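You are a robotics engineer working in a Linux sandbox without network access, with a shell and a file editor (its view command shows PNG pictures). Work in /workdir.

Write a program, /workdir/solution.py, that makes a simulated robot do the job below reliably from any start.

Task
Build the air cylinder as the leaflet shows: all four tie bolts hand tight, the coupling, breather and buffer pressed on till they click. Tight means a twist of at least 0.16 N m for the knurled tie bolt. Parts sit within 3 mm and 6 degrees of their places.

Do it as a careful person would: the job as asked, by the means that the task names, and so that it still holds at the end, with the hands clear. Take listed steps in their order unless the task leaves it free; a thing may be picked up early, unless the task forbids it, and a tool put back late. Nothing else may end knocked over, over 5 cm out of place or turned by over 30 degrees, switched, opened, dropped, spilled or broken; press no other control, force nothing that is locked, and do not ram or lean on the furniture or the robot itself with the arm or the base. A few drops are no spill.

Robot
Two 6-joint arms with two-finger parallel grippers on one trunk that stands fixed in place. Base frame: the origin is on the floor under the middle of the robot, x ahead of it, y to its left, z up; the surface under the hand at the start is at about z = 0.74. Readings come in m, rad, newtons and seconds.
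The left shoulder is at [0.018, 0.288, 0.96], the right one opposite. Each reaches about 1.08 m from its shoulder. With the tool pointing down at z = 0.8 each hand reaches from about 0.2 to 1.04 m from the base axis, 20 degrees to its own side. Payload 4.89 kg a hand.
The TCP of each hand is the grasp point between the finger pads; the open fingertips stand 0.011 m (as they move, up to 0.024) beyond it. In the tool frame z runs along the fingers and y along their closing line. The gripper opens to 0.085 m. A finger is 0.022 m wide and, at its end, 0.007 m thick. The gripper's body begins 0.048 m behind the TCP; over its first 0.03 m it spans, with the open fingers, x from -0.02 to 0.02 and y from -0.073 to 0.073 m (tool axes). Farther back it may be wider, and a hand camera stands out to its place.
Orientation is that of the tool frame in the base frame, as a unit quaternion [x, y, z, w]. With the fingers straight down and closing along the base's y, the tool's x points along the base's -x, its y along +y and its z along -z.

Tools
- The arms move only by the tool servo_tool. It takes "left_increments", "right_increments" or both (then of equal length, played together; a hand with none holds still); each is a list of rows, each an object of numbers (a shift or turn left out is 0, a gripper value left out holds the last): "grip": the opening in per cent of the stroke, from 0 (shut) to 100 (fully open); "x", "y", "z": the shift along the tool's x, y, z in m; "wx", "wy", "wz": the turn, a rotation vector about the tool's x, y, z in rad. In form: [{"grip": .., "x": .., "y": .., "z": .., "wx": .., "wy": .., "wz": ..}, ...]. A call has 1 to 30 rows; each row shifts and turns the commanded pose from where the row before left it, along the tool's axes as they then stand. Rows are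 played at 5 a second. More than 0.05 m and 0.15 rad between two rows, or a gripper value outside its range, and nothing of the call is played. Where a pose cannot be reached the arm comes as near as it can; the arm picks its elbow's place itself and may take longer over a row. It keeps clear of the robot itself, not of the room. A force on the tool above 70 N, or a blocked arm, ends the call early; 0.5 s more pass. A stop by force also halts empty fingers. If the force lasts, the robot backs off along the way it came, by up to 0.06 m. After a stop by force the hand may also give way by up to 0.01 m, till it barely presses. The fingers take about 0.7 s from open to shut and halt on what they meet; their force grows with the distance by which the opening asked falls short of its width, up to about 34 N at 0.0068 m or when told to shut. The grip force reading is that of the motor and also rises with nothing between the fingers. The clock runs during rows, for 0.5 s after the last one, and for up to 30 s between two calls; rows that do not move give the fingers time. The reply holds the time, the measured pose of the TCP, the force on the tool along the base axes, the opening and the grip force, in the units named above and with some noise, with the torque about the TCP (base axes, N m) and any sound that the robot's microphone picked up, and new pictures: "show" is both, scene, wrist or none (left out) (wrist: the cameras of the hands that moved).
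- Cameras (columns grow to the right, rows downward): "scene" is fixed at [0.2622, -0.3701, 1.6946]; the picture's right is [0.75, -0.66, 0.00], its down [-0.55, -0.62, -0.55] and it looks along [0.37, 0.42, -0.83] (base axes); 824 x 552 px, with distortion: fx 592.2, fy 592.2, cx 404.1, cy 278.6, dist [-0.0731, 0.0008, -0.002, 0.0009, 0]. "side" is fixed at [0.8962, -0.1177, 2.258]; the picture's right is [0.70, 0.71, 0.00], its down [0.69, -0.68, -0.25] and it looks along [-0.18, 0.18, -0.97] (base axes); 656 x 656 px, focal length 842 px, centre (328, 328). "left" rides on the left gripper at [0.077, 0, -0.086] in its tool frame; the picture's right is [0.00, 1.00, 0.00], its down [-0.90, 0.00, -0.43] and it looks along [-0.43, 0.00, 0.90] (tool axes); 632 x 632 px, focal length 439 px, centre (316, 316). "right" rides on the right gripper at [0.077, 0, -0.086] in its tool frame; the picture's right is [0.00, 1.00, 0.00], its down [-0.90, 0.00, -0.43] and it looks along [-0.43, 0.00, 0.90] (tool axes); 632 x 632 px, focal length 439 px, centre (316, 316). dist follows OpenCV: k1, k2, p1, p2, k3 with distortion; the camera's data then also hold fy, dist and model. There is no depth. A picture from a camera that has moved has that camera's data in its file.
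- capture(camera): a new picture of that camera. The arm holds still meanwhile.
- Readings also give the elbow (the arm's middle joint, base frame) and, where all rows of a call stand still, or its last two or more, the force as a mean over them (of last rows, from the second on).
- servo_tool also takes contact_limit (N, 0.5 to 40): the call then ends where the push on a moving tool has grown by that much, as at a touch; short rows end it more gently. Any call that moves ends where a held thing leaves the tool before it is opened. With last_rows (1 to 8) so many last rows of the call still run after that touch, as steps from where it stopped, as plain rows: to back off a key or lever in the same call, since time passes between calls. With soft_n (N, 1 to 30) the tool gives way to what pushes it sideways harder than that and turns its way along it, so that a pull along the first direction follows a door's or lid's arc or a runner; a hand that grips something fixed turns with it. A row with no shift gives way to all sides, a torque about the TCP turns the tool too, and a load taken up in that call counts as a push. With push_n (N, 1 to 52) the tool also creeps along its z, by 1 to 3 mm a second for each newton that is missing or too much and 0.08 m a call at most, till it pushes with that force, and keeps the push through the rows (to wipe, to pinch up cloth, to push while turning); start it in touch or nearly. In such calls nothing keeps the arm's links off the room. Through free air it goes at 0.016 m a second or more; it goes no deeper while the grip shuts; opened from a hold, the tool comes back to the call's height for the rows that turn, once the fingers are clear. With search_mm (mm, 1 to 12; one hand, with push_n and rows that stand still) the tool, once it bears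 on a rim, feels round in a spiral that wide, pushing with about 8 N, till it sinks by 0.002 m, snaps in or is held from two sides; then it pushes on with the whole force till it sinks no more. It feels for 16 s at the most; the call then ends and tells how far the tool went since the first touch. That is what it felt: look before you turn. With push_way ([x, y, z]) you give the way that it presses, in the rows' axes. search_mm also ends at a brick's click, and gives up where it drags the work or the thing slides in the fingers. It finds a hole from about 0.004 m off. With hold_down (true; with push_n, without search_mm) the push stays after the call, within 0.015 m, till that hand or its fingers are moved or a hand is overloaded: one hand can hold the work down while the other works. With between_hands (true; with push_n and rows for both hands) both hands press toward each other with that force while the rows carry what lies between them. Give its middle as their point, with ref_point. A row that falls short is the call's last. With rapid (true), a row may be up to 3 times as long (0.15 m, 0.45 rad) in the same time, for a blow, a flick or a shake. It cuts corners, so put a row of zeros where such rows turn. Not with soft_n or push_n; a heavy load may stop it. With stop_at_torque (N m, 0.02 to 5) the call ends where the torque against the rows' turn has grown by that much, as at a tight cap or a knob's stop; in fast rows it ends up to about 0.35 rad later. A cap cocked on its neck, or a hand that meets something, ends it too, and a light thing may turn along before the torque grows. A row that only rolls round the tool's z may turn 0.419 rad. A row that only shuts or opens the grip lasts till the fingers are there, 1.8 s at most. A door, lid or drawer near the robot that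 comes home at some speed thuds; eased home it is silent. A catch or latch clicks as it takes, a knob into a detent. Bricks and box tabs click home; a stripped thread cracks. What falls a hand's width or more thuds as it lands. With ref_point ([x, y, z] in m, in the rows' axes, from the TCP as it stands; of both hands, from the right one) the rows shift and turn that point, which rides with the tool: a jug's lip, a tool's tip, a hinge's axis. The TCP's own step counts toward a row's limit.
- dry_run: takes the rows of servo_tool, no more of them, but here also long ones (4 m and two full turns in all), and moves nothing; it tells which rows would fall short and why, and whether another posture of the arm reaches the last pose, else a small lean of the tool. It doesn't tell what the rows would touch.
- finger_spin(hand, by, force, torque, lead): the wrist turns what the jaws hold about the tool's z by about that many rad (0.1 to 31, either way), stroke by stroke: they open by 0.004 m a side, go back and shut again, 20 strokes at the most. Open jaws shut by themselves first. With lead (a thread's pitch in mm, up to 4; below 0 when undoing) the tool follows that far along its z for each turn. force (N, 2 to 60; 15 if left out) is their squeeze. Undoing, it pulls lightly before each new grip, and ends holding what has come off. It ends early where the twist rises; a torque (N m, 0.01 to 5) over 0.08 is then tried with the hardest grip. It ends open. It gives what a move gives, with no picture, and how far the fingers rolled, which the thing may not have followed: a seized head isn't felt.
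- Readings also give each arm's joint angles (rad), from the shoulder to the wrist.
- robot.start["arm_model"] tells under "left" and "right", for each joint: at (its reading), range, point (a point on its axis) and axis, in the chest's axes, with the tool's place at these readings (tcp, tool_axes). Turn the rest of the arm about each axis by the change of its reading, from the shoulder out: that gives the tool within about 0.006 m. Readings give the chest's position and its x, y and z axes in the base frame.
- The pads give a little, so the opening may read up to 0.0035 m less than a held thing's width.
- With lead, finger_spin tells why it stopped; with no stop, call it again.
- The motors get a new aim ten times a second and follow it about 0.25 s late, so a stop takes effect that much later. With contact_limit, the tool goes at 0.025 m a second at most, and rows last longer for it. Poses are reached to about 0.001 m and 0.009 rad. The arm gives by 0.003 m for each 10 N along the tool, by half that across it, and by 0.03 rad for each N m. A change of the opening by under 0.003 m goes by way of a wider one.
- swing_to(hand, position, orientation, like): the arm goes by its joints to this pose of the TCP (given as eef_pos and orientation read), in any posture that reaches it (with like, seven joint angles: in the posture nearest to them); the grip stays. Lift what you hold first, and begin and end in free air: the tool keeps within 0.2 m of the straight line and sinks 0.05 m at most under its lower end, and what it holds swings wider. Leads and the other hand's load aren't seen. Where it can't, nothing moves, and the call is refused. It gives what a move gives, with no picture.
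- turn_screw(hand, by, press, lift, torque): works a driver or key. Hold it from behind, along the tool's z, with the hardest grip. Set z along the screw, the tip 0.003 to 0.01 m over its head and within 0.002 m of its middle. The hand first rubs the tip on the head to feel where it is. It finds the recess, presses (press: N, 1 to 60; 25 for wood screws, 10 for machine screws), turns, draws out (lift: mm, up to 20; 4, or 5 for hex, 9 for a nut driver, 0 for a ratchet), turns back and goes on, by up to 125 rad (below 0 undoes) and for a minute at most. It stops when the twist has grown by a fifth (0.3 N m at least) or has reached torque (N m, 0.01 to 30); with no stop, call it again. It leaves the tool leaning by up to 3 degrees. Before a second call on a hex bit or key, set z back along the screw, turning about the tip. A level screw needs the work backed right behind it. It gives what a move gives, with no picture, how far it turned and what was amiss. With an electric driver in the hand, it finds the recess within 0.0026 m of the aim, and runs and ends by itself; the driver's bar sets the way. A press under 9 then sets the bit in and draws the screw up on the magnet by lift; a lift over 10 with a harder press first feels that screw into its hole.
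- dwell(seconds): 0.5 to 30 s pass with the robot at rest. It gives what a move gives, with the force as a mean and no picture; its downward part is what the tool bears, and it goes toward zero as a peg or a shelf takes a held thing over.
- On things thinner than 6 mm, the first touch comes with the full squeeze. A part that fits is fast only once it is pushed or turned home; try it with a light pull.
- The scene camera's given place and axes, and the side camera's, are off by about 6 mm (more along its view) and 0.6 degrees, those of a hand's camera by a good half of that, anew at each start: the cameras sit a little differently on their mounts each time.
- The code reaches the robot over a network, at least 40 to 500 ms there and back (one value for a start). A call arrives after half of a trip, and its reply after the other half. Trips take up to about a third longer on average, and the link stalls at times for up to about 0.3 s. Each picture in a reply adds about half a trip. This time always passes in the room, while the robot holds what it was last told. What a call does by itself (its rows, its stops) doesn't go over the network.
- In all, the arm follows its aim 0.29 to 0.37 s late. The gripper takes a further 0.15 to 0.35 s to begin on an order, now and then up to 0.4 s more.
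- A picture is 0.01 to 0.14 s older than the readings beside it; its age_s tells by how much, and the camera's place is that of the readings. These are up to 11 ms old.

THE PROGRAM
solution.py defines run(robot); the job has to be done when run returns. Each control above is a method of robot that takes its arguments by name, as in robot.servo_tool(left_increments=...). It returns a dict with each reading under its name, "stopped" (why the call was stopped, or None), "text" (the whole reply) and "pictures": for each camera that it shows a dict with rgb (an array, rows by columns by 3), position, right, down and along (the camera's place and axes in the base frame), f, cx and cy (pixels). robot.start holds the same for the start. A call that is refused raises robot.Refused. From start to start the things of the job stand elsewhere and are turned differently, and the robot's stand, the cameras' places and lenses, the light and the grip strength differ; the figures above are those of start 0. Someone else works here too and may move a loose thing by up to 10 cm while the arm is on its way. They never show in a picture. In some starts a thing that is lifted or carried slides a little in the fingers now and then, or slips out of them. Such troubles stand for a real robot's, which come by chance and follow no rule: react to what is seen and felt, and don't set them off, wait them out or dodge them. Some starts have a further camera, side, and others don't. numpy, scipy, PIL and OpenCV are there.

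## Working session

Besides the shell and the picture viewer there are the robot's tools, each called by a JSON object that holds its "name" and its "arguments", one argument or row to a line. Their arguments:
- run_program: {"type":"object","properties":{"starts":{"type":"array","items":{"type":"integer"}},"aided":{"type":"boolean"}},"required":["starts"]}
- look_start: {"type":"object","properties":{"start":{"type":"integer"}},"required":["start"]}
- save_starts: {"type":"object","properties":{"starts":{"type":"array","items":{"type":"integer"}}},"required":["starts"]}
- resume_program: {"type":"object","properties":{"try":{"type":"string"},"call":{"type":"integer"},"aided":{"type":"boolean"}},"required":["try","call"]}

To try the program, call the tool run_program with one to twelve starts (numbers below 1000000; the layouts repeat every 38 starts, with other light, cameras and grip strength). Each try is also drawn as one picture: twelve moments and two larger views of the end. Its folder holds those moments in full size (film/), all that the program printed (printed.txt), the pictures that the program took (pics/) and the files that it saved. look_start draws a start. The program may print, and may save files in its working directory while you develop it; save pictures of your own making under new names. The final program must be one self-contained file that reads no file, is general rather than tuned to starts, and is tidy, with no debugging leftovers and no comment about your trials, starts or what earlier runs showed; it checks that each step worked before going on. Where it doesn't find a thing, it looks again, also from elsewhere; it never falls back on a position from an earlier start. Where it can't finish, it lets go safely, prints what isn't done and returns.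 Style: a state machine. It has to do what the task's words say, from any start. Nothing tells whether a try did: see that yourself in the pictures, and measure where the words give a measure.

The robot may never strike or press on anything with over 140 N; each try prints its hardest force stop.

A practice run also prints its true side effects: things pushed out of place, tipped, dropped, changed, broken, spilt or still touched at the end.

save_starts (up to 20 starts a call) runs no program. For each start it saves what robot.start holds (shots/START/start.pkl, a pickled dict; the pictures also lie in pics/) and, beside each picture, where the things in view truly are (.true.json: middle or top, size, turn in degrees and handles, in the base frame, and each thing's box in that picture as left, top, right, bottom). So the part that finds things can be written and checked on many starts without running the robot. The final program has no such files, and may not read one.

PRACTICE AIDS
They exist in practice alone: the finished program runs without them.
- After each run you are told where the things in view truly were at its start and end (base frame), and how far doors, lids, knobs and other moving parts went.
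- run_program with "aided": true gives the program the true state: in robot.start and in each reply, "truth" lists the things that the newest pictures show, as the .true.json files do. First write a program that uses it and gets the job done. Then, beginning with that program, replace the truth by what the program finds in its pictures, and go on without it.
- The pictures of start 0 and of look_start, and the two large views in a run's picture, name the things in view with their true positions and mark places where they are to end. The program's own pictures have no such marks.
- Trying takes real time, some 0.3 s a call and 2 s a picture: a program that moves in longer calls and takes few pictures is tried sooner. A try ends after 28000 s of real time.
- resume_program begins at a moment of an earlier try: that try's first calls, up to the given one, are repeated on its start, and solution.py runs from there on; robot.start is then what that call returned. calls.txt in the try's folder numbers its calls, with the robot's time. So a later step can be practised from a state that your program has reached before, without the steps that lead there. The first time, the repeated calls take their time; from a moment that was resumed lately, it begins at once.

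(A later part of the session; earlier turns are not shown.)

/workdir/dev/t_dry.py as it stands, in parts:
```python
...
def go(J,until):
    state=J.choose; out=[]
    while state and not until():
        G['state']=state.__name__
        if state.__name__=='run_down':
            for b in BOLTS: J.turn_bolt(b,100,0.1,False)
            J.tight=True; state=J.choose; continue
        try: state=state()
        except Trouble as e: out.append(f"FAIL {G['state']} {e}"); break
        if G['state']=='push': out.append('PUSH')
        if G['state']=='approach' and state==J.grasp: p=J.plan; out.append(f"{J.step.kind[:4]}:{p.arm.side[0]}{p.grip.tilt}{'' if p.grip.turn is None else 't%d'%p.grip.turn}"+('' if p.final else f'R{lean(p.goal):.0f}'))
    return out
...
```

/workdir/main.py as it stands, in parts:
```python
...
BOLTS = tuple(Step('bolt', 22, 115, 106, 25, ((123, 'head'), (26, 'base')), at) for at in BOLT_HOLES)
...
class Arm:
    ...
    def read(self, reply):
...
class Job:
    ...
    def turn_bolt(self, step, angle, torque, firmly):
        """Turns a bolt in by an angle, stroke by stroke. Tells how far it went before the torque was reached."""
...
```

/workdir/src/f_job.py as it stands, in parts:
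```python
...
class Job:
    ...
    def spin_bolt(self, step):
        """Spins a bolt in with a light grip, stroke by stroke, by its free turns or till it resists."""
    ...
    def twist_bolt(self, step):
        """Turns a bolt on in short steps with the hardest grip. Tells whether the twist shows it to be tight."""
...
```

```bash
cd /workdir && head -c 29000 src/e_bench.py
```

```text
# ---------------------------------------------------------------- the bench

TALLEST = 118.0             # the height of the tallest part that stands free
HEADINGS = {'base': range(0, 360, 10), 'head': range(0, 360, 10), 'leaflet': range(-45, 46, 5),
            'board': range(-90, 90, 4), 'stand': range(-90, 90, 4)}
PERCHES = {'ring': ('board', 24), 'bolt': ('stand', 6)}     # the holders of parts, and how high they hold them
FALLEN = {'coupling': 93, 'barrel': 90, 'piston': 99, 'tube': 90, 'spring': 90, 'bush': 72, 'bolt': 86,
          'breather': 92, 'buffer': 90}                     # the pitch at which a part lies on its side
SHAFTS = {'bolt': ((22, 124), (5.6, 88), (5.6, 55)),        # widths and heights at which long parts can be pinched
          'piston': ((11.8, 40), (11.8, 70), (11.8, 100))}
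TOP_HEAVY = {'bush': 17.4, 'coupling': 14.8}                # parts that may land on their heads, and their widths then


def resting(kind, pitch=0.0, heading=0.0, height=0.0):
    """The frame of a thing that rests over the origin, pitched over by an angle."""
    thing = Thing(kind, frame(turn=(0, 0, heading)) @ frame(turn=(0, pitch, 0)))
    under = np.append(thing.skin.mean(axis=0)[:2], thing.bottom) if pitch else 0
    return frame((TABLE + height) * UP - under) @ thing.frame


class Relief:
    """The heights of the things on the table as a grid, with a margin round each of them."""

    ORIGIN, CELL, CELLS, MARGIN = np.array([400.0, -900.0]), 4.0, (260, 450), 16.0

    def __init__(self, points):
        self.heights = np.full(self.CELLS, TABLE)
        np.maximum.at(self.heights, self.cells(points), points[:, 2])
        width = 2 * int(self.MARGIN / self.CELL) + 1
        self.heights = cv2.dilate(self.heights, cv2.getStructuringElement(cv2.MORPH_ELLIPSE, (width, width)))

    def cells(self, points):
        cells = ((points[..., :2] - self.ORIGIN) / self.CELL).astype(int).clip(0, np.array(self.CELLS) - 1)
        return cells[..., 0], cells[..., 1]

    def lift(self, points, floor):
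        """How far each set of points has to rise, or may sink, to keep the margin over all things and a floor."""
        return (self.heights[self.cells(points)].clip(floor) - points[..., 2]).max(axis=-1) + self.MARGIN


class Bench:
    """What is known to stand on the table, and looking and moving among it."""

    def __init__(self, robot):
        self.arms = Arm(robot, 'left'), Arm(robot, 'right')
        self.things = []
        self.area = np.array([[540.0, -500.0], [1250.0, 500.0]])
        self.failed_grips = []

    def partner(self, arm):
        return self.arms[arm is self.arms[0]]

    def nearest_arm(self, point):
        return min(self.arms, key=lambda arm: norm(point - arm.shoulder))

    def look(self, arm):
        reply = arm.servo([{}], show='wrist')
        return View(reply['pictures'][arm.side], arm, self.arms)

    def measure_table(self, views):
        """Finds how far the table top is seen to reach to the front and to the sides."""
        maps = [likeness(view.image, 'table') for view in views]
        top, count = TopView.average(views, maps, [], TABLE)
        table = (top > 0.5) & (count > 0.5)
        column, row = ((np.array([850, 0]) - TopView.ORIGIN) / TopView.CELL).astype(int)
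        rows = table[:, column - 110:column + 110].mean(axis=1) > 0.15
        columns = table[row - 180:row + 180].mean(axis=0) > 0.15
        rows[[0, -1]] = columns[0] = False
        self.area[:, 1] = TopView.CELL * np.array([-rows[row::-1].argmin(), rows[row:].argmin()])
        self.area[0, 0] = 850 - TopView.CELL * columns[column::-1].argmin()
        for arm, edge in zip(self.arms, self.area[::-1, 1]):
            arm.side_room = max(arm.side_room, abs(edge) + 35)

    @staticmethod
    def nearest_views(views, spot):
        near = [view for view in views if view.inside(view.project(spot), -30)]
        return sorted(near, key=lambda view: norm(view.frame[:3, 3] - spot))[:6]

    def follow(self, thing, views, doubt, least=SEEN):
        """Moves a resting thing to where the views show it nearby, if they do. Tells how well they do."""
        before, axes = thing.frame, frame(thing.middle, (0, 0, bearing(thing.frame[:3, 2])))
        if lying(before):
            spread = (doubt, doubt, 0.3, 0, 1, 100 * doubt / np.ptp(thing.corners @ before[:3, 2]))
        else:
            spread = (doubt, doubt, 0, 0, 0, min(doubt, 4) * (thing.kind in HEADINGS))
        score = fit(thing, self.nearest_views(views, thing.middle), self.things, spread, axes)
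        if score < least:
            thing.frame = before
        return score

    def gone(self, thing, view):
        """Tells whether a view that ought to show a thing plainly does not."""
        others = [other for other in self.things if other is not thing]
        return (view.inside(view.project(thing.corners), 20).all() and view.scale(thing.middle) > 0.9
                and len(view.filling(thing, others)) > 80
                and fit(Thing(thing.kind, thing.frame), [view], others, (2, 2, 0, 0, 0, 0)) < SEEN / 2)

    def exposed(self, thing, views):
        """Tells whether at least half of a thing would show in one of the views."""
        return any(view.inside(view.project(thing.middle))
                   and len(view.filling(thing, self.things)) > len(view.filling(thing, [])) / 2 for view in views)

    def search(self, kind, views, pitch=0.0, height=0.0, area=None, count=5):
        """Things of a kind that the views show resting in one way, apart from the known ones, as (score, thing)."""
        headings = HEADINGS.get(kind, range(0, 360, 6 if kind in SHAFTS else 15) if pitch % 180 else [0])
        rests = [resting(kind, pitch, heading, height) for heading in headings]
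        area = self.area if area is None else area
        if np.ptp(area, axis=0).max() < 300:
            views = self.nearest_views(views, np.append(area.mean(axis=0), TABLE + height))
        doubt = 7 if kind == 'piston' else 3 + 0.12 * np.ptp(SHAPES[kind][0].corners[:, 2])
        found = []
        for strength, frames in guesses(kind, rests, views, self.things, area, count):
            things = [Thing(kind, place) for place in frames]
            if pitch % 180:
                near = self.nearest_views(views, things[0].middle)[:3]
                things.sort(key=lambda thing: -filling(thing, near, self.things))
            scores = [self.follow(thing, views, doubt, HINT) for thing in things[:4]]
            best = things[np.argmax(scores)]
            found.append((max(max(scores) * self.plausibility(best), SEEN * strength), best))
        return sorted((entry for entry in found if entry[0] > HINT), key=lambda entry: -entry[0])

    def candidates(self, kind, views, thorough, area=None):
        """Things of a kind that the views show as they were laid out or, if thorough, also as they may have fallen."""
        area = self.area if area is None else area
        _, perch = PERCHES.get(kind, (None, 0))
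        ways = [(0, perch, area)]
        if thorough and any(step.kind == kind for step in STEPS):
            levels = [(0, area)]
            for thing in self.things:
                for solid in thing.solids:
                    if thing.kind in ('base', 'board', 'stand', 'head') and solid.radius > 21.5:
                        corners = apply(thing.frame, solid.corners)
                        patch = np.array([corners.min(axis=0), corners.max(axis=0)])
                        levels.append((patch[1, 2] - TABLE, (patch[:, :2] + [[-15], [15]]).clip(*area)))
            pitches = {FALLEN[kind]} if kind == 'bolt' else {0, FALLEN.get(kind, 0), 180 * (kind in TOP_HEAVY)}
            ways += [(pitch, height, patch) for pitch in pitches for height, patch in levels
                     if (pitch, height) != (0, perch) and np.ptp(patch, axis=0).min() > 10]
        found = []
        for pitch, height, patch in ways:
            count = 2 if np.ptp(patch, axis=0).min() < 300 else 3 if kind in HEADINGS else 6
            found += self.search(kind, views, pitch, height, patch, count)
        return [(score, thing) for score, thing in found
                if self.exposed(thing if score > SEEN else Thing(kind, thing.frame, thing.solids[:1]), views)]

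    def plausibility(self, thing, shift=(0, 0, 0)):
        """1 for a thing that has room at its place or beside it, and the less the deeper it reaches into others."""
        holder = PERCHES.get(thing.kind, (None, 0))[0] if lean(thing.frame) < 8 else None
        moved = Thing(thing.kind, frame(shift) @ thing.frame)
        depths = [max(other.depth(moved.skin), moved.depth(other.skin)) for other in self.things
                  if other is not thing and other.kind != holder and norm(other.middle - thing.middle) < 400]
        return float(np.interp(max([TABLE - thing.bottom, *depths]), (3, 7), (1, 0.3)))

    def untangle(self, score, seed, views):
        """Tries a candidate in all attitudes about its most striking solid, and gives any that is clearly better."""
        length = norm(seed.corners - seed.middle, axis=1).max()
        count = int(np.clip(length ** 2 / 50, 50, 300))
        turns = [(137.5 * i, np.degrees(np.arccos(1 - (2 * i + 1) / count)), 37 * i) for i in range(count)]
        turns = Rotation.from_euler('ZYZ', turns, degrees=True).as_matrix() if score < SURE or length < 60 else ()
        things = [Thing(seed.kind, frame(seed.middle, turn) @ frame(-seed.solids[0].middle)) for turn in turns]
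        found = [(0, thing) for thing in (Thing(seed.kind, seed.frame), *things) if thing.bottom > TABLE - 35]
        near = [other for other in self.things if norm(other.middle - seed.middle) < 250]
        for doubt, keep in ((4, 8), (2.5, 3), (1, 1)):
            spread = np.repeat((doubt, 20 * doubt / np.sqrt(count)), 3)
            found = [(fit(thing, views, near, spread, frame(thing.middle)) * self.plausibility(thing), thing)
                     for _, thing in found]
            found = sorted(found, key=lambda entry: -entry[0])[:keep]
        merit, best = found[0]
        best.frame = frame(max(0, TABLE - best.bottom) * UP) @ best.frame
        return (merit, best) if merit > score + 0.06 else (score, seed)

    def obstacles(self, ignored, hand=None):
        """Points on all things but one, and on an arm's open hand."""
        things = [thing for thing in self.things if thing is not ignored]
        if hand:
            things.append(hand_thing(hand.frame, STROKE))
        return np.vstack([np.zeros((0, 3)), *(thing.skin for thing in things)])

    def routes(self, arm, goal, step):
        """Straight and bowed paths to a pose. An empty hand passes over all loose parts; a held part stays low."""
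        relief = Relief(self.obstacles(arm.held))
        aside = np.cross(UP, (goal - arm.aim)[:3])
        aside /= max(norm(aside), 200)
        for *bows, hanging in itertools.product((0, 70, -70, 140, -140), (0, 70, -70, 140, -140), (False, True)):
            corners = np.linspace(arm.aim, goal, 6)[[0, 1, 4, 5]]
            corners[1:3, :3] += np.outer(bows, aside)
            if hanging:
                corners[1:3, 3:] = (arm.aim[3], 0, 0), (goal[3], 0, 0)
            poses = arm.between(corners, step)
            least = np.where(norm((poses - goal)[:, :2], axis=1) < 120, goal[2], 0) if arm.held else poses[:, 2].copy()
            for _ in range(25):
                lift = relief.lift(arm.body(poses), TABLE if arm.held else TABLE + TALLEST)
                poses[:, 2] = maximum_filter1d(poses[:, 2] + lift, 3).clip(least)
                beyond = ~arm.reaches(poses, spare=1)
                beyond[:4] &= arm.reaches(arm.aim, spare=-1) | arm.stretched(poses[:4], 1)
                if not beyond.any():
                    yield np.array([arm.aim, *poses, goal])
                    break
                inward = (600, arm.sign * 250) - poses[beyond, :2]
                poses[beyond, :2] += 6 * inward / norm(inward, axis=1, keepdims=True)

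    def route(self, arm, goal, step):
        """A path that keeps off the other arm. With a part in the fingers, the lowest that keeps off the edges."""
        def risk(path):
            margins = np.minimum(path[:, :2] - self.area[0], self.area[1] - path[:, :2]).min(axis=1)
            drops = path[:, 2] - path[0, 2] + np.interp(margins, (30, 70, 220), (600, 200, 70))
            return arm.lengths(path) @ (drops[1:] + drops[:-1]).clip(40)

        def room(poses):
            gaps = [arm.clearance(pose, arm.gap, other, arm.held)[0] for pose in poses]
            return min(*gaps, *arm.elbow_room(np.array(poses), self.partner(arm)))

        other = hand_thing(self.partner(arm).frame, STROKE).skin
        paths = self.routes(arm, goal, step)
        for path in sorted(paths, key=risk) if arm.held else paths:
            if room(arm.between(path, 25)) > min(12, room([arm.aim, goal]) - 2):
                return path[1:]
        raise Trouble(f'the {arm.side} arm has no clear way')

    def travel(self, arm, goal, ease=True):
        """Takes a hand to a pose. An arm that was stopped on its last way feels its way."""
        step, care = 26 if arm.held else 40, {'contact_limit': 8} if arm.wary else {}
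        arrived = arm.move(*self.route(arm, np.array(goal, float), step), step=step, ease=ease, **care)
        arm.check_hold()
        arm.wary = not arrived
        if not arrived:
            raise Trouble(f'the {arm.side} arm was stopped on its way')

    def park(self, arm):
        if norm(arm.aim - arm.rest) > 20:
            self.travel(arm, arm.rest, ease=False)

    def make_way(self, arm):
        """Parks the other arm; if this one is in its way, this one first."""
        try:
            self.park(self.partner(arm))
        except Trouble:
            self.park(arm)
            self.park(self.partner(arm))

    def park_all(self):
        for arm in sorted(self.arms, key=lambda each: -each.pose[2]):
            if not arm.held:
                self.park(arm)

    def view_poses(self, arm, target, azimuth, elevation, distance, part=None):
        """Clear poses from which an arm's camera sees a point on a part or on the cylinder, nearest the wish first."""
        changes = np.array(list(itertools.product(range(-70, 71, 10), range(-30, 31, 6), (-30, 0, 30, 70, 120, 200))))
        changes = changes[np.argsort(norm(changes / (14, 8, 45), axis=1), kind='stable')]
        azimuths, elevations, distances = (changes + (azimuth, elevation, distance)).T
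        sight = np.degrees(np.arccos(arm.mount[2, 2]))
        poses = np.zeros((len(changes), 6))
        poses[:, 3], poses[:, 4] = azimuths, 90 - sight - elevations
        cameras = tool_frame(poses) @ arm.mount
        eyes = target - cameras[:, :3, 2] * distances[:, None]
        poses[:, :3] = eyes - cameras[:, :3, 3]
        usable = arm.reaches(poses, spare=6) & (arm.elbow_room(poses, self.partner(arm)) > 25)
        usable &= (elevations > 14) & (elevations < 95)
        obstacles = self.obstacles(None, self.partner(arm))
        afar = self.obstacles(part, self.partner(arm)) - target
        afar = afar[norm(afar, axis=1) > 35 if part else norm(afar[:, :2], axis=1) > 70]
        for pose, eye in zip(poses[usable], eyes[usable]):
            line = eye - target
            nearest = np.outer((afar @ line / (line @ line)).clip(0, 1), line)
            if norm(afar - nearest, axis=1).min() > 14 and all(
                    arm.clearance(raised(pose, height), STROKE, obstacles).min() > 25 for height in (0, 60, 120, 180)):
                yield pose

    def look_at(self, arm, target, azimuth, elevation, distance, part=None):
        """Takes a picture of a point; the azimuth is that of the line of sight."""
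        wish = arm, target, azimuth, elevation, distance
        pose = next(itertools.chain(self.view_poses(*wish, part), self.view_poses(*wish)), None)
        if pose is None:
            raise Trouble(f'the {arm.side} camera has no view')
        self.travel(arm, pose)
        arm.clear_view()
        return self.look(arm)


# ---------------------------------------------------------------- planning a grip

AZIMUTHS = np.arange(-210.0, 211.0, 10.0)
RELEASE = 4.0       # how much wider than a part the fingers open to let it go


@dataclass(eq=False)
class Grip:
    """A way to hold a part: the point at a height on its axis lies at a point between the pads."""

    width: float
    height: float
    point: tuple            # in the tool's axes, from the middle of the fingertips
    tilt: float             # of the hand from the part's axis; with a turn, from the vertical
    awkwardness: float
    hold: float = 0.0       # height of the fingertips over the part's foot
    turn: float = None      # of the hand from the heading of a part that stays on its side
    opening: float = 10.0   # how much wider than the part the fingers open to take it
    roll: float = 0.0
    skew: float = 0.0       # by how much the closing fingers swivel the part

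    @classmethod
    def over_end(cls, width, tilt, hold, room=np.inf, opening=10.0):
        """From the part's top. For a part on its side, the fingertips go no more than some room below its axis."""
        inset = min(0.35 * abs(tilt), 6, room / np.cos(np.radians(tilt)) - 11)
        height = hold + (11 - inset) * np.sin(np.radians(abs(tilt)))
        awkwardness = abs(tilt) * (3 if 0 < hold < 1 else 1)
        return cls(width, height, (np.sign(tilt) * inset, 0, 0), tilt, awkwardness, hold, opening=opening)

    def worse(self, awkwardness):
        return replace(self, awkwardness=self.awkwardness + awkwardness)

    def like(self, other):
        return (self.width, self.turn) == (other.width, other.turn) and abs(self.tilt - other.tilt) < 10

    def azimuths(self, place):
        return bearing(place[:3, 2]) + (self.turn or 0) + np.arange(-360, 361, 180) if lying(place) else AZIMUTHS

    def poses(self, place, azimuths):
        """The hand's poses for the part at a place."""
        azimuths = np.asarray(azimuths, float)
        axis = place[:3, 2] if self.turn is None else UP
        ahead = axis[0] * np.cos(np.radians(azimuths)) + axis[1] * np.sin(np.radians(azimuths))
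        poses = np.zeros((*azimuths.shape, 6))
        poses[..., 3], poses[..., 4] = azimuths, wrap(self.tilt - np.degrees(np.arctan2(ahead, axis[2])))
        poses[..., 5] = self.roll
        offsets = tool_frame(poses)[..., :3, :3] @ (self.point + fingertip(self.width) * UP)
        poses[..., :3] = apply(place, (0, 0, self.height)) - offsets
        return poses

    def costs(self, arm, place, azimuths, rise, extra, obstacles):
        """How tight it is to come down on a part at each azimuth; infinite where the hand can't."""
        poses = self.poses(place, azimuths)
        costs = np.full(len(poses), np.inf)
        for index in np.flatnonzero(arm.reaches(poses) & arm.reaches(raised(poses, rise))):
            pose, lowest = poses[index], lowest_tip(poses[index], self.width)
            near = obstacles[obstacles[:, 2] > lowest - 0.3]
            rooms = [arm.clearance(raised(pose, up), self.width + extra, near) for up in (0, 25, 55)]
            room, height = np.min(rooms, axis=0)
            if room > 0.8 and min(height, lowest - TABLE) > 0.4:
                costs[index] = 60 / min(room, 15)
        return costs


def upright_grips(step, part):
    """The grips with which a part that stands or lies can be held upright."""
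    if lying(part.frame):
        room = apply(part.frame, (0, 0, step.waist + 8))[2] - part.bottom - 1.5
        return [Grip.over_end(step.width, tilt, step.waist, room) for tilt in (30, 35, 40, 45, -45, 52, -52, 60, -60)]
    hold = max(step.hold, 0.7) if part.foot[2] < TABLE + 22 else step.hold
    roomy = [Grip.over_end(step.width, tilt, hold, opening=16) for tilt in range(0, 56, 5)]
    narrow = [Grip.over_end(step.width, tilt, hold, opening=6).worse(50) for tilt in range(-40, 49, 8)]
    return roomy + narrow


def laying_grips(step, part):
    """The grips with which a part that lies or stands on its head can be laid down somewhere else."""
    length = np.ptp(part.corners @ part.frame[:3, 2])
    if inverted(part.frame):
        width, room = TOP_HEAVY.get(step.kind, step.width), np.ptp(part.corners[:, 0]) / 2 - 1.5
        grips = [Grip.over_end(width, tilt, 0, room) for tilt in (30, 35, 40, 45, -45)]
        return [replace(grip, tilt=grip.tilt + 180, height=0.67 * length - grip.height) for grip in grips]
    holds = [(width, height, 0, 0) for width, height in SHAFTS.get(step.kind, [(step.width, 0.7 * length)])]
    if length < 60:
        holds += [(length, length / 2, 90, offset) for offset in (-4, 4)]
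    grips, laid = [], Thing(step.kind, resting(step.kind, FALLEN[step.kind]))
    for hold, tilt, roll, skew in itertools.product(holds, (0, 15, -15, 30, -30, 42), (0, 15, -15), (0, 25, -25)):
        width, height, turn, offset = hold
        opening = 18 if skew else 8
        sine, cosine = np.sin(np.radians(tilt)), np.cos(np.radians(tilt))
        room = min(11, *(apply(thing.frame, (0, 0, height))[2] - thing.bottom - 1.3 for thing in (part, laid)))
        room -= ((width + opening) / 2 + 7.5) * np.sin(np.radians(abs(roll)))
        if room > 3 + 3 * abs(sine) and not (roll and turn):
            point = (-offset, 0, (abs(sine) * 11 + sine * offset - room) / cosine)
            awkwardness = abs(tilt) + turn / 4 + 2 * abs(roll) + 2 * abs(skew) + 6 * max(0, 6 - room)
            grips.append(Grip(width, height, point, tilt, awkwardness, 0, turn, opening, roll, skew))
    return grips


@dataclass
class Transfer:
    """A plan for taking a part to its seat, or to a spot on the table from where it can go on."""

    arm: Arm
    grip: Grip
    pick_azimuth: float
    place_azimuth: float
    goal: np.ndarray
    final: bool


def plan_transfer(bench, step, part, obstacles, grips, places, final=False):
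    """Chooses the arm, the grip and the azimuths for taking a part to the first of some places that it can get to."""
    @functools.cache
    def picking(grip, arm):
        starts, away = grip.azimuths(part.frame) + grip.skew, part.foot - arm.shoulder
        costs = grip.costs(arm, part.frame, starts, 65, grip.opening, obstacles)
        return grip.awkwardness + costs + 0.03 * np.abs(starts - bearing(away)) + 0.01 * norm(away)

    grips = [grip.worse(25 * sum(map(grip.like, bench.failed_grips))) for grip in grips]
    options = list(itertools.product(sorted(grips, key=lambda grip: grip.awkwardness), bench.arms))
    if all(np.isinf(picking(*option)).all() for option in options):
        return None
    best, least = None, np.inf
    for place in places:
        axis = 2 if lying(place) else 1
        turn = wrap(bearing(place[:3, axis]) - bearing(part.frame[:3, axis]))
        for grip, arm in options:
            if grip.awkwardness > least or picking(grip, arm).min() >= least:
                continue
            starts, ends = grip.azimuths(part.frame), grip.azimuths(place) + turn % 10 * (step.kind == 'head')
            goal = frame((0, 0, final * max(0, step.floor - grip.hold - step.seat))) @ place
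            rise = TABLE + step.gates[0][0] + 22 - goal[2, 3] if final else 65
            placing = grip.costs(arm, goal, ends, rise, RELEASE if final else grip.opening, obstacles)
            costs = picking(grip, arm)[:, None] + placing + 0.06 * np.abs(ends + arm.sign * 20)
            if step.kind == 'head' or grip.turn is not None:
                costs[np.abs(wrap(ends - starts[:, None] - turn)) > (1 if grip.turn is None else 90)] = np.inf
            if costs.min() < least:
                pick, put = np.unravel_index(costs.argmin(), costs.shape)
                best, least = Transfer(arm, grip, starts[pick] + grip.skew, ends[put], goal, final), costs.min()
        if best:
            break
    return best


def free_spots(bench, part, obstacles):
    """A few roomy spots on the table, near a part and well within reach."""
    spots = lattice((bench.area[0, 0] + 75, -400), (900, 400), 15)
    merits = np.minimum(cKDTree(obstacles[:, :2]).query(spots)[0], 90) - 0.05 * np.abs(spots[:, 1])
    merits -= 0.04 * norm(spots - part.middle[:2], axis=1) + 0.2 * (bench.area[0, 0] + 200 - spots[:, 0]).clip(0)
    for _ in range(8):
        spot = spots[merits.argmax()]
        merits[norm(spots - spot, axis=1) < 70] = -np.inf
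        yield frame((*spot, 0))


def plan_next_transfer(bench, step, part, seat):
    """Plans to take a part straight to its seat, else to stand it on a free spot, else to lay it down handily."""
    obstacles = bench.obstacles(part)
    spots = list(free_spots(bench, part, obstacles))

    def onward(thing):
        plan = functools.partial(plan_transfer, bench, step, thing, obstacles, upright_grips(step, thing))
        if step.kind == 'bolt':
            return plan([seat], final=True)
        turns = (0, 60, -60, 120, -120) if step.kind == 'head' else [0]
        direct = None if lying(thing.frame) else plan([seat], final=True)
        return direct or plan(spot @ resting(step.kind, 0, turn) for spot in spots for turn in turns)

    def handy_places():
        for spot, heading in itertools.product(spots, (110, -110, 70, -70, 140, -140, 180, 40, -40)):
            laid = Thing(step.kind, spot @ resting(step.kind, FALLEN[step.kind], heading))
            if cKDTree(laid.skin).query(obstacles, distance_upper_bound=25)[0].min() > 20 and onward(laid):
                yield spot @ resting(step.kind, 88, heading) if inverted(part.frame) else laid.frame

    transfer = None if inverted(part.frame) else onward(part)
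    if transfer is None and lean(part.frame) > 35 and step.kind in FALLEN:
        transfer = plan_transfer(bench, step, part, obstacles, laying_grips(step, part), handy_places())
    return transfer


def plan_push(bench, part):
    """Plans to push a part toward more room with the shut fingertips: the arm, and its first and last pose."""
    skin, obstacles = part.skin, bench.obstacles(part)
    obstacles = obstacles[norm(obstacles - part.middle, axis=1) < 200 + 2 * (obstacles[:, 2] - TABLE)]
    tree, centre = cKDTree(obstacles[obstacles[:, 2] > part.bottom + 1]), (skin.min(axis=0) + skin.max(axis=0)) / 2

    def room(shift):
        return tree.query(skin + shift, distance_upper_bound=40)[0].min(initial=40)

    def slides(shift):
        return all(bench.plausibility(part, share * shift) > 0.95 for share in (0.2, 0.4, 0.7, 1))

    def clear(arm, pose, points):
        points = points[points[:, 2] > lowest_tip(pose, 0) - 0.5]
        return all(arm.clearance(raised(pose, up), 0, points).min() > 1.2 for up in (0, 12, 30, 55))

    def touches():
        shaft = np.outer((0, 30, -30, -50), part.frame[:3, 2])
        offsets = shaft if part.kind in SHAFTS else [(0, 0, 0), *6 * compass[::6]]
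        levels = part.bottom + 1.5, max(part.top - 6, part.bottom + 2)
        for level, offset, *turn, arm in itertools.product(
                levels, offsets, range(-180, 180, 15), (0, 20, 35, 50, -30, -50), (0, 35, -35), bench.arms):
            pose = np.array([0.0, 0, 0, *turn])
            pose[:3] = centre + offset - apply(tool_frame(pose), (11 * np.sign(pose[4]), 0, fingertip(0)))
            pose = raised(pose, level + abs(pose[5]) / 8 - lowest_tip(pose, 0))
            if arm.reaches(pose) and not clear(arm, pose, skin) and clear(arm, pose, obstacles):
                yield arm, pose, 3 * level + norm(offset) + abs(pose[4]) + 2 * abs(pose[5])

    compass = Rotation.from_rotvec(np.outer(range(0, 360, 15), UP), degrees=True).apply((1, 0, 0))
    shifts, options = filter(slides, np.vstack([45 * compass, 25 * compass])), list(touches())
    for shift in sorted(shifts, key=lambda shift: 0.4 * abs(centre[0] + shift[0] - 820) - room(shift) - norm(shift)):
        way = np.r_[shift, 0, 0, 0]
        options.sort(key=lambda option: option[2] + abs(wrap(4 * (option[1][3] - bearing(shift)))) / 2)
        for arm, pose, _ in options[:200]:
            starts = pose - np.outer(np.arange(7, 60, 2), way / norm(way))
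            behind = (start for start, inner in zip(starts[1:], starts) if clear(arm, inner, skin))
            for start in itertools.islice(behind, 1):
                poses = np.linspace(start, start + way, 4)
                reached = arm.reaches(np.vstack([poses, raised(poses, 65)])).all()
                if reached and all(clear(arm, each, obstacles) for each in poses):
                    return arm, poses[0], poses[-1]
    return None


def plan_turning(bench, step, place):
    """The arm, the grip and the range of azimuths for turning a bolt in long strokes."""
    for tilt in range(0, 41, 4):
        grip = Grip.over_end(step.width, tilt, step.hold)
        arm = bench.nearest_arm(place[:3, 3])
        azimuths = AZIMUTHS + round(bearing(place[:3, 3] - arm.shoulder))
        fine = np.r_[False, arm.reaches(raised(grip.poses(place, azimuths), 25)), False]
        middle = len(fine) // 2
        last, first = middle + fine[middle:].arg
```

```bash
cd /workdir && tail -12 src/e_bench.py && python - <<'E'
s=open('dev/t_dry.py').read()
s=s.replace("for b in BOLTS: J.turn_bolt(b,100,0.1,False)","for b in BOLTS: J.spin_bolt(b); J.twist_bolt(b)")
open('dev/t_dry.py','w').write(s)
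E
cat src/*.py > main.py; python -m py_compile main.py; awk 'length>120{print FILENAME": "FNR}' src/*.py; python -m pyflakes main.py 2>/dev/null; time python dev/t_dry.py whole 2>&1 | cut -c1-260
```

```text
    for tilt in range(0, 41, 4):
        grip = Grip.over_end(step.width, tilt, step.hold)
        arm = bench.nearest_arm(place[:3, 3])
        azimuths = AZIMUTHS + round(bearing(place[:3, 3] - arm.shoulder))
        fine = np.r_[False, arm.reaches(raised(grip.poses(place, azimuths), 25)), False]
        middle = len(fine) // 2
        last, first = middle + fine[middle:].argmin() - 2, middle - fine[middle::-1].argmin()
        if last - first >= 11:
            return arm, grip, azimuths[last], azimuths[first]
    raise Trouble('a tie bolt is out of reach')


0 coup:l0 ring:r0 barr:l0 pist:l0 tube:l0 spri:l0 head:l0 bush:r5 bolt:r15 bolt:r0 bolt:r10 bolt:r5 brea:r0 buff:l0 rows 3546 [] 23s
1 coup:r0 ring:r0 barr:l0 pist:l5 tube:l5 spri:l5 head:l5 bush:r10 bolt:r20 bolt:r0 bolt:r15 bolt:r10 brea:r0 buff:l5 rows 3804 [] 24s
2 coup:r5 ring:r0 barr:r0 pist:r0 tube:r10 spri:l20 head:l25 bush:r0 bolt:r10 bolt:r0 bolt:r5 bolt:r0 brea:r0 buff:r0 rows 3787 [] 26s
3 coup:r10 ring:l5 barr:l0 pist:l0 tube:l5 spri:l0 head:l0 bush:l15 bolt:r30 bolt:r10 bolt:r25 bolt:r20 brea:l0 buff:l0 rows 3772 [] 26s
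7 coup:r0 ring:r0 barr:r20 pist:l0 tube:l0 spri:l0 head:l0 bush:r0 bolt:r10 bolt:r0 bolt:r5 bolt:r0 brea:r0 buff:r0 rows 3490 [] 19s
9 coup:r0 ring:r5 barr:l15 pist:r10 tube:l20 spri:l20 head:l40R0 head:l20 bush:r10 bolt:r25 bolt:r5 bolt:r20 bolt:r10 brea:r0 buff:r10 rows 4206 [] 33s
10 coup:r0 ring:r10 barr:l0 pist:l5 tube:l0 spri:l0 head:l0 bush:r15 bolt:r30 bolt:r10 bolt:r25 bolt:r20 brea:r35 buff:l0 rows 3699 [] 29s
13 coup:l0 ring:l0 barr:l0 pist:l0 tube:l0 spri:l0 head:l0 bush:r20 bolt:l0 bolt:l5 bolt:l10 bolt:l15 brea:l10 buff:l0 rows 3655 ['REACH:inspect 0/11 [ 680. -367. 1027.    0.   -0.   -0.] r594 roll8 y-486'] 23s
16 coup:r0 ring:r0 barr:l0 pist:l0 tube:l0 spri:l0 head:r0 bush:r0 bolt:r15 bolt:r0 bolt:r10 bolt:r5 brea:r0 buff:r0 rows 3533 [] 22s
19 coup:r0 ring:r0 barr:r0 pist:r10 tube:r0 spri:l20 head:l15 bush:r0 bolt:r10 bolt:r0 bolt:r5 bolt:r0 brea:r0 buff:r40 rows 3754 ['CLOSE:approach:[ 1. 57.]@11/20', 'CLOSE:carry:[-1. 12.]@3/30'] 25s
24 coup:l0 ring:l0 barr:l0 pist:l0 tube:l0 spri:l0 head:l0 bush:r20 bolt:l5 bolt:l10 bolt:l15 bolt:l20 brea:r20 buff:l0 rows 3665 [] 19s
The air cylinder is built.
The air cylinder is built.
The air cylinder is built.
The air cylinder is built.
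The air cylinder is built.
The air cylinder is built.
27 coup:l15 ring:r5 barr:l0 pist:l5 tube:l0 spri:l0 head:l0 bush:l0 bolt:l20 bolt:r5 bolt:r20 bolt:r15 brea:l0 buff:r10 rows 3750 [] 32s
real	2m44.641s
user	4m54.953s
sys	0m5.079s
```

```bash
cd /workdir && cat dev/wrap.py; cat lg lq; ls runs | tail -30
```

```text
# ======== development harness ========
import pickle,traceback,time as _time
np.set_printoptions(suppress=True,precision=1,linewidth=220)
_LOG=open('log.txt','w',buffering=1); _S=dict(n=0,t=0,truth=[],quiet=0,state=''); _REC=dict(views={},fits=[])
LIMIT=4500
def _log(*a): print(*a,file=_LOG)
_servo=Arm.servo
def servo(self,rows,**k):
    if _time.time()-_S['t0']>LIMIT: raise SystemError('watchdog')
    _S['n']+=1; r=_servo(self,rows,**k); _S['t']=r['t']
    if k.get('show'): _S['truth']=r.get('truth') or []
    ex=[x[:110] for x in r['text'].split('\n') if not x.startswith(('left_','right_','chest','t:','picture')) and 'allow a turn' not in x and '.png' not in x]
    if ex or set(k)-{'show'} or rows[0].get('grip')==0:
        _log(f"   #{_S['n']} {self.side[0]}",{a:b for a,b in k.items() if a!='push_way'},self.pose,'F',self.force,f'T{self.twist:.2f} gap {self.gap:.1f}',*ex)
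    return r
Arm.servo=servo
_vi=View.__init__
def vi(self,p,arm,arms):
    _vi(self,p,arm,arms); self.n=_S['n']; self.truth=_S['truth']
    _REC['views'][self.n]=dict(side=arm.side,tool=self.tool,mount=arm.mount,hands=[(a.frame,a.gap) for a in arms],truth=self.truth,state=_S['state'])
View.__init__=vi
def _err(thing,views):
    c=thing.corners; c=(c.min(0)+c.max(0))/2
    T=[t for v in views[::-1] for t in v.truth if t['name'].split()[-1]==thing.kind]
    if not T: return ''
    t=min(T,key=lambda t:norm(np.array(t['centre'])*1000-c)); return f"ERR {c-np.array(t['centre'])*1000} tilt {t['tilt']}"+(f" yaw {wrap(bearing(thing.frame[:3,0])-t['yaw']-90):.1f}" if thing.kind=='head' else '')
_fit=fit
def fit(thing,views,others,spread,*a,**k):
    f0=thing.frame; s=_fit(thing,views,others,spread,*a,**k)
    if not _S['quiet']:
        _REC['fits'].append(dict(kind=thing.kind,f0=f0,f1=thing.frame,spread=spread,axes=a,score=s,views=[v.n for v in views],others=[(o.kind,o.frame) for o in others if o is not thing],state=_S['state']))
        if (thing.kind!='base' and _S['state'] not in('inspect','take_stock')) or s<(0.45 if thing.kind=='base' else 0.2) or thing.kind=='base' and norm((thing.frame-f0)[:3,3])>0.9: _log(f"   fit{len(_REC['fits'])-1} {thing.kind} {s:.2f} at {thing.foot} d {(thing.frame-f0)[:3,3]} lean {lean(thing.frame):.1f}",_err(thing,views))
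    return s
def _quiet(f,show=None):
    def g(*a,**k):
        _S['quiet']+=1
        try: r=f(*a,**k)
        finally: _S['quiet']-=1
        if show: show(r,*a,**k)
        return r
    return g
calibrate=_quiet(calibrate,lambda r,b,v,o:_log(f'   cal {r:.2f}',b.foot,_err(b,v)))
Bench.search=_quiet(Bench.search)
Bench.candidates=_quiet(Bench.candidates,lambda r,b,kind,v,*a,**k:_log('   cand',kind,*[f'{s:.2f} {t.foot.round()} L{lean(t.frame):.0f} {_err(t,v)};' for s,t in sorted(r,key=lambda e:-e[0])[:5 if kind=='bolt' else 2]]))
_ttv=turn_to_vent
def turn_to_vent(h,v):
    E=[trace_all(Thing('vent',h.frame@frame(turn=(0,0,t))),v,[],0) for t in(0,90,180,270)]
    _ttv(h,v); _log('   vent',*[f'{e.matches(np.zeros(len(e.points)),2.5)[1].mean():.2f}' if e else '-' for e in E],_err(h,v))
_STATES=[n for n,f in vars(Job).items() if callable(f) and f.__code__.co_argcount==1 and n not in('run',) and not n.startswith('_')]
def _state(name):
    f=getattr(Job,name)
    def g(self):
        _S['state']=name; kind=self.step.kind if self.step else ''
        if name!='choose': _log(f"{name.upper()} {kind} #{_S['n']} t={_S['t']:.0f}")
        if name in('choose','run_down','tighten','recover','insert','after_slip','examine','set_down','verify') and not __import__('os').path.exists(f"job_{_S['n']}.pkl"):
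            rb=self.robot; V=self.views; self.views=[]; self.robot=None
            for a in self.bench.arms: a.robot=None
            _dump(self,f"job_{_S['n']}.pkl",name); self.robot=rb; self.views=V
            for a in self.bench.arms: a.robot=rb
        try: r=f(self)
        except Exception as e: _log('!! TROUBLE',repr(e) if isinstance(e,Trouble) else traceback.format_exc()); raise
        if name=='approach' and self.plan: p=self.plan; _log('   plan',p.arm.side,p.grip.tilt,round(p.pick_azimuth),round(p.place_azimuth),'' if p.final else f'RELAY {p.goal[:3,3]} {lean(p.goal):.0f}')
        return r
    g.__name__=name; setattr(Job,name,g)
_CL={c.__name__:c for c in(Job,Bench,Arm,Thing,Step,Grip,Transfer)}
class _P(pickle.Pickler):
    def persistent_id(s,o):
        if isinstance(o,type) and o.__name__ in _CL: return o.__name__
        if isinstance(o,list): return next(('S'+k for k,v in SHAPES.items() if v is o),None)
        if isinstance(o,Step) and o in STEPS: return 'T%d'%STEPS.index(o)
class _U(pickle.Unpickler):
    def persistent_load(s,i): return _CL.get(i) or (SHAPES[i[1:]] if i[0]=='S' else STEPS[int(i[1:])])
def _dump(job,f,name):
    with open(f,'wb') as o: _P(o).dump((job,name))
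for _n in _STATES: _state(_n)
def run(robot):
    try:
        job=Job(robot); _S['t0']=_time.time()
        if RESUME:
            import io,base64
            old,name=_U(io.BytesIO(base64.b64decode(RESUME[1]))).load(); vars(job).update(vars(old)); job.robot=robot; _S['n']=RESUME[0]
            for a in job.bench.arms: a.robot=robot
            def first(): del job.survey; return getattr(job,name)
            job.survey=first
        if 'HOOK' in globals(): HOOK(job)
        job.run()
    except Exception: _log(traceback.format_exc()); raise
    finally: pickle.dump(_REC,open('rec.pkl','wb'))
Bench.untangle=_quiet(Bench.untangle,lambda r,b,s,seed,v:_log(f'   untangle {s:.2f}>{r[0]:.2f}',r[1].foot.round(),f'L{lean(r[1].frame):.0f}',_err(r[1],v)))
#!/bin/bash
sed -e 's/the force on the tool changed by as much as was asked.*/CONTACT/' -e 's/stopped in row \([0-9]*\) ([a-z]* hand): /r\1 /' -e "s/{'contact_limit': \([0-9]*\)}/cl\1/" -e 's/  */ /g' -e 's/\[ /[/g' -e 's/\. / /g' runs/$1/log.txt | cut -c1-${W:-210}
#!/bin/bash
W=${W:-125} /workdir/lg $1 | awk '/^[A-Z_]+ /&&!/^DROP/{s=$1} !(s=="INSPECT"&&/^ fit/)' | grep -v '^RECOVER\|^SURVEY\|^TAKE\|cand breather 0.[34]. \[[^]]*740\|^APPROACH\|^GRASP\|^CARRY\|^RELEASE' | awk '{k=$0; sub(/fit[0-9]*/,"",k)} k!=p{print} {p=k}' | sed "s/!! TROUBLE [A-Za-z]*('the/!!/"
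022_start2
022_start24
022_start3
022_start7
022_start9
023_start0
023_start1
023_start10
023_start13
023_start16
023_start19
023_start2
023_start24
023_start27
023_start3
023_start7
023_start9
024_start11
024_start12
024_start14
024_start15
024_start17
024_start18
024_start20
024_start21
024_start4
024_start5
024_start6
024_start8
025_start15
```

```bash
cd /workdir && ls runs/024_start21 | grep -v job_ ; for s in 4 5 6 8 12 17 18 20 21; do echo == $s; W=140 ./lg 024_start$s | awk '/^INSERT spring/{p=1} /^INSPECT head/{p=0} p' | grep -v '^RELEASE' | head -12; done
```

```text
calls.txt
film
film.png
log.txt
pics
printed.txt
rec.pkl
solution.py
== 4
INSERT spring #213 t=512
 fit58 piston 0.77 at [804.8 0.6 775.9] d [-0 0 0.] lean 0.1 
 fit59 spring 0.43 at [807 -1.4 910.7] d [2.5 -1.1 -0.2] lean 2.6 
 fit60 spring 0.41 at [806.4 -1.3 910.8] d [1.9 -1 -0.1] lean 1.8 
 #221 l cl5 [805.8 1.5 876.5 -20 -1.4 -0 ] F [0.9 -0.1 -1.1] T0.03 gap 29.6
VERIFY spring #223 t=535
 fit62 spring 0.54 at [805 1.1 789.7] d [-0 1.4 -1.3] lean 0.6 
== 5
INSERT spring #205 t=480
 fit63 piston 0.68 at [805.9 -99.8 775.9] d [-0.1 -0.1 0 ] lean 0.1 
 fit64 spring 0.41 at [807.4 -100.3 908.6] d [1.2 -0.3 -1.3] lean 1.2 
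 fit65 spring 0.39 at [807.1 -100.3 909.4] d [0.9 -0.2 -0.5] lean 0.5 
 #211 l cl5 [804.4 -99.8 878.2 -20.1 9.2 -0.1] F [0.6 -0.3 -0.7] T-0.00 gap 28.9
VERIFY spring #213 t=500
 fit67 spring 0.56 at [805.7 -100 790.2] d [0.6 -0.3 -0.8] lean 0.2 
== 6
INSERT spring #204 t=510
 fit62 piston 0.64 at [806 50.4 775.6] d [0.1 0 0 ] lean 0.1 
 fit63 spring 0.39 at [807.8 50 911.1] d [0.9 -0.1 1.3] lean 1.0 
 fit64 spring 0.38 at [807.8 50 910.6] d [0.9 -0.1 0.8] lean 0.9 
 #209 l cl5 [805.7 50.1 877.2 -19.8 -0.9 -0 ] F [0.4 0.2 0.5] T0.04 gap 29.1
VERIFY spring #211 t=531
 fit66 spring 0.40 at [804.5 50.1 790 ] d [-0.8 -0 -1 ] lean 0.3 
== 8
INSERT spring #243 t=679
 fit74 piston 0.69 at [803.7 -0.2 776.2] d [-0.3 0.2 0 ] lean 0.2 
 fit75 spring 0.37 at [806.4 -1.7 907.2] d [2.7 -1.1 -3.2] lean 0.6 
 fit76 spring 0.34 at [804.9 -1.5 910.8] d [1.2 -0.9 0.4] lean 1.2 
 #251 l cl5 [804.3 -0.4 875.2 -20.3 -1.3 0.2] F [-0.4 0.2 -0.5] T-0.04 gap 29.4
VERIFY spring #253 t=702
 fit78 spring 0.49 at [803.5 -0.8 789.7] d [-1.4 -0.3 -1.3] lean 0.6 
== 12
INSERT spring #199 t=474
 fit67 piston 0.70 at [805.5 99.2 776.4] d [0.1 0.1 0 ] lean 0.1 
 fit68 spring 0.39 at [807.2 98.5 913.3] d [1.8 -0.7 1.4] lean 1.5 
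 fit69 spring 0.39 at [807.3 98.4 912.9] d [1.8 -0.7 1 ] lean 1.8 
 #207 l cl5 [804.5 99.7 874.7 -19.9 -1.9 0.1] F [0.9 -0.3 -0.1] T-0.00 gap 29.2
VERIFY spring #209 t=496
 fit71 spring 0.52 at [804.4 98.9 790 ] d [-0.4 -0.5 -1 ] lean 0.2 
== 17
INSERT spring #206 t=520
 fit57 piston 0.82 at [805.9 -99.6 776.3] d [-0 -0.2 0 ] lean 0.3 
 fit58 spring 0.47 at [808 -99.9 913 ] d [1.6 -0.3 0.6] lean 0.2 
 fit59 spring 0.47 at [808 -99.9 913 ] d [1.6 -0.3 0.6] lean 0.7 
 #213 l cl5 [806.1 -100.6 876.3 -20.2 9 -0.1] F [0.1 0.9 0.6] T-0.00 gap 29.7
VERIFY spring #215 t=542
 fit61 spring 0.57 at [806.2 -99.8 790.8] d [0.9 -0.1 -0.2] lean 0.3 
== 18
INSERT spring #217 t=546
 fit68 piston 0.74 at [804.9 99.9 776.2] d [-0.1 -0 0 ] lean 0.1 
 fit69 spring 0.40 at [808 99.6 908.9] d [2.3 -1.3 -1 ] lean 1.4 
 fit70 spring 0.39 at [807.6 99.6 909.4] d [1.9 -1.2 -0.5] lean 1.7 
 #225 l cl5 [803.5 100.7 876.5 -20.1 -1.3 -0.1] F [0 -0.2 -1.2] T-0.01 gap 29.6
VERIFY spring #227 t=571
 fit72 spring 0.49 at [803.9 100.1 789.6] d [-1.4 0.5 -1.4] lean 0.5 
== 20
INSERT spring #208 t=506
 fit59 piston 0.76 at [804.9 -100.9 775.3] d [-0.1 -0.1 0 ] lean 0.2 
 fit60 spring 0.37 at [805 -101.8 907.8] d [-0.5 -0.7 -3.2] lean 1.4 
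 fit61 spring 0.33 at [805.6 -101.5 910.4] d [0.1 -0.5 -0.6] lean 0.0 
 #214 r cl5 [804.5 -100 874.3 20.1 -0.2 0.2] F [-0.8 0.7 -0.5] T0.01 gap 29.2
VERIFY spring #216 t=527
 fit63 spring 0.48 at [803.6 -100.8 789.3] d [-1.5 -0.7 -1.7] lean 0.7 
== 21
INSERT spring #196 t=492
 fit58 piston 0.67 at [855.1 -49.6 775.7] d [0.1 0 0 ] lean 0.1 
 fit59 spring 0.43 at [856.9 -49.1 910.7] d [2 0.2 -0.2] lean 2.5 
 fit60 spring 0.43 at [856.6 -49.1 910.7] d [1.6 0.2 -0.2] lean 1.6 
 #202 r cl5 [855.3 -49.2 875 20.2 -1.8 -0 ] F [0.4 -0.7 -1 ] T-0.05 gap 29.6
VERIFY spring #204 t=512
 fit62 spring 0.33 at [854.9 -50.7 788.7] d [-0.1 -0.5 -2.3] lean 0.2 
```

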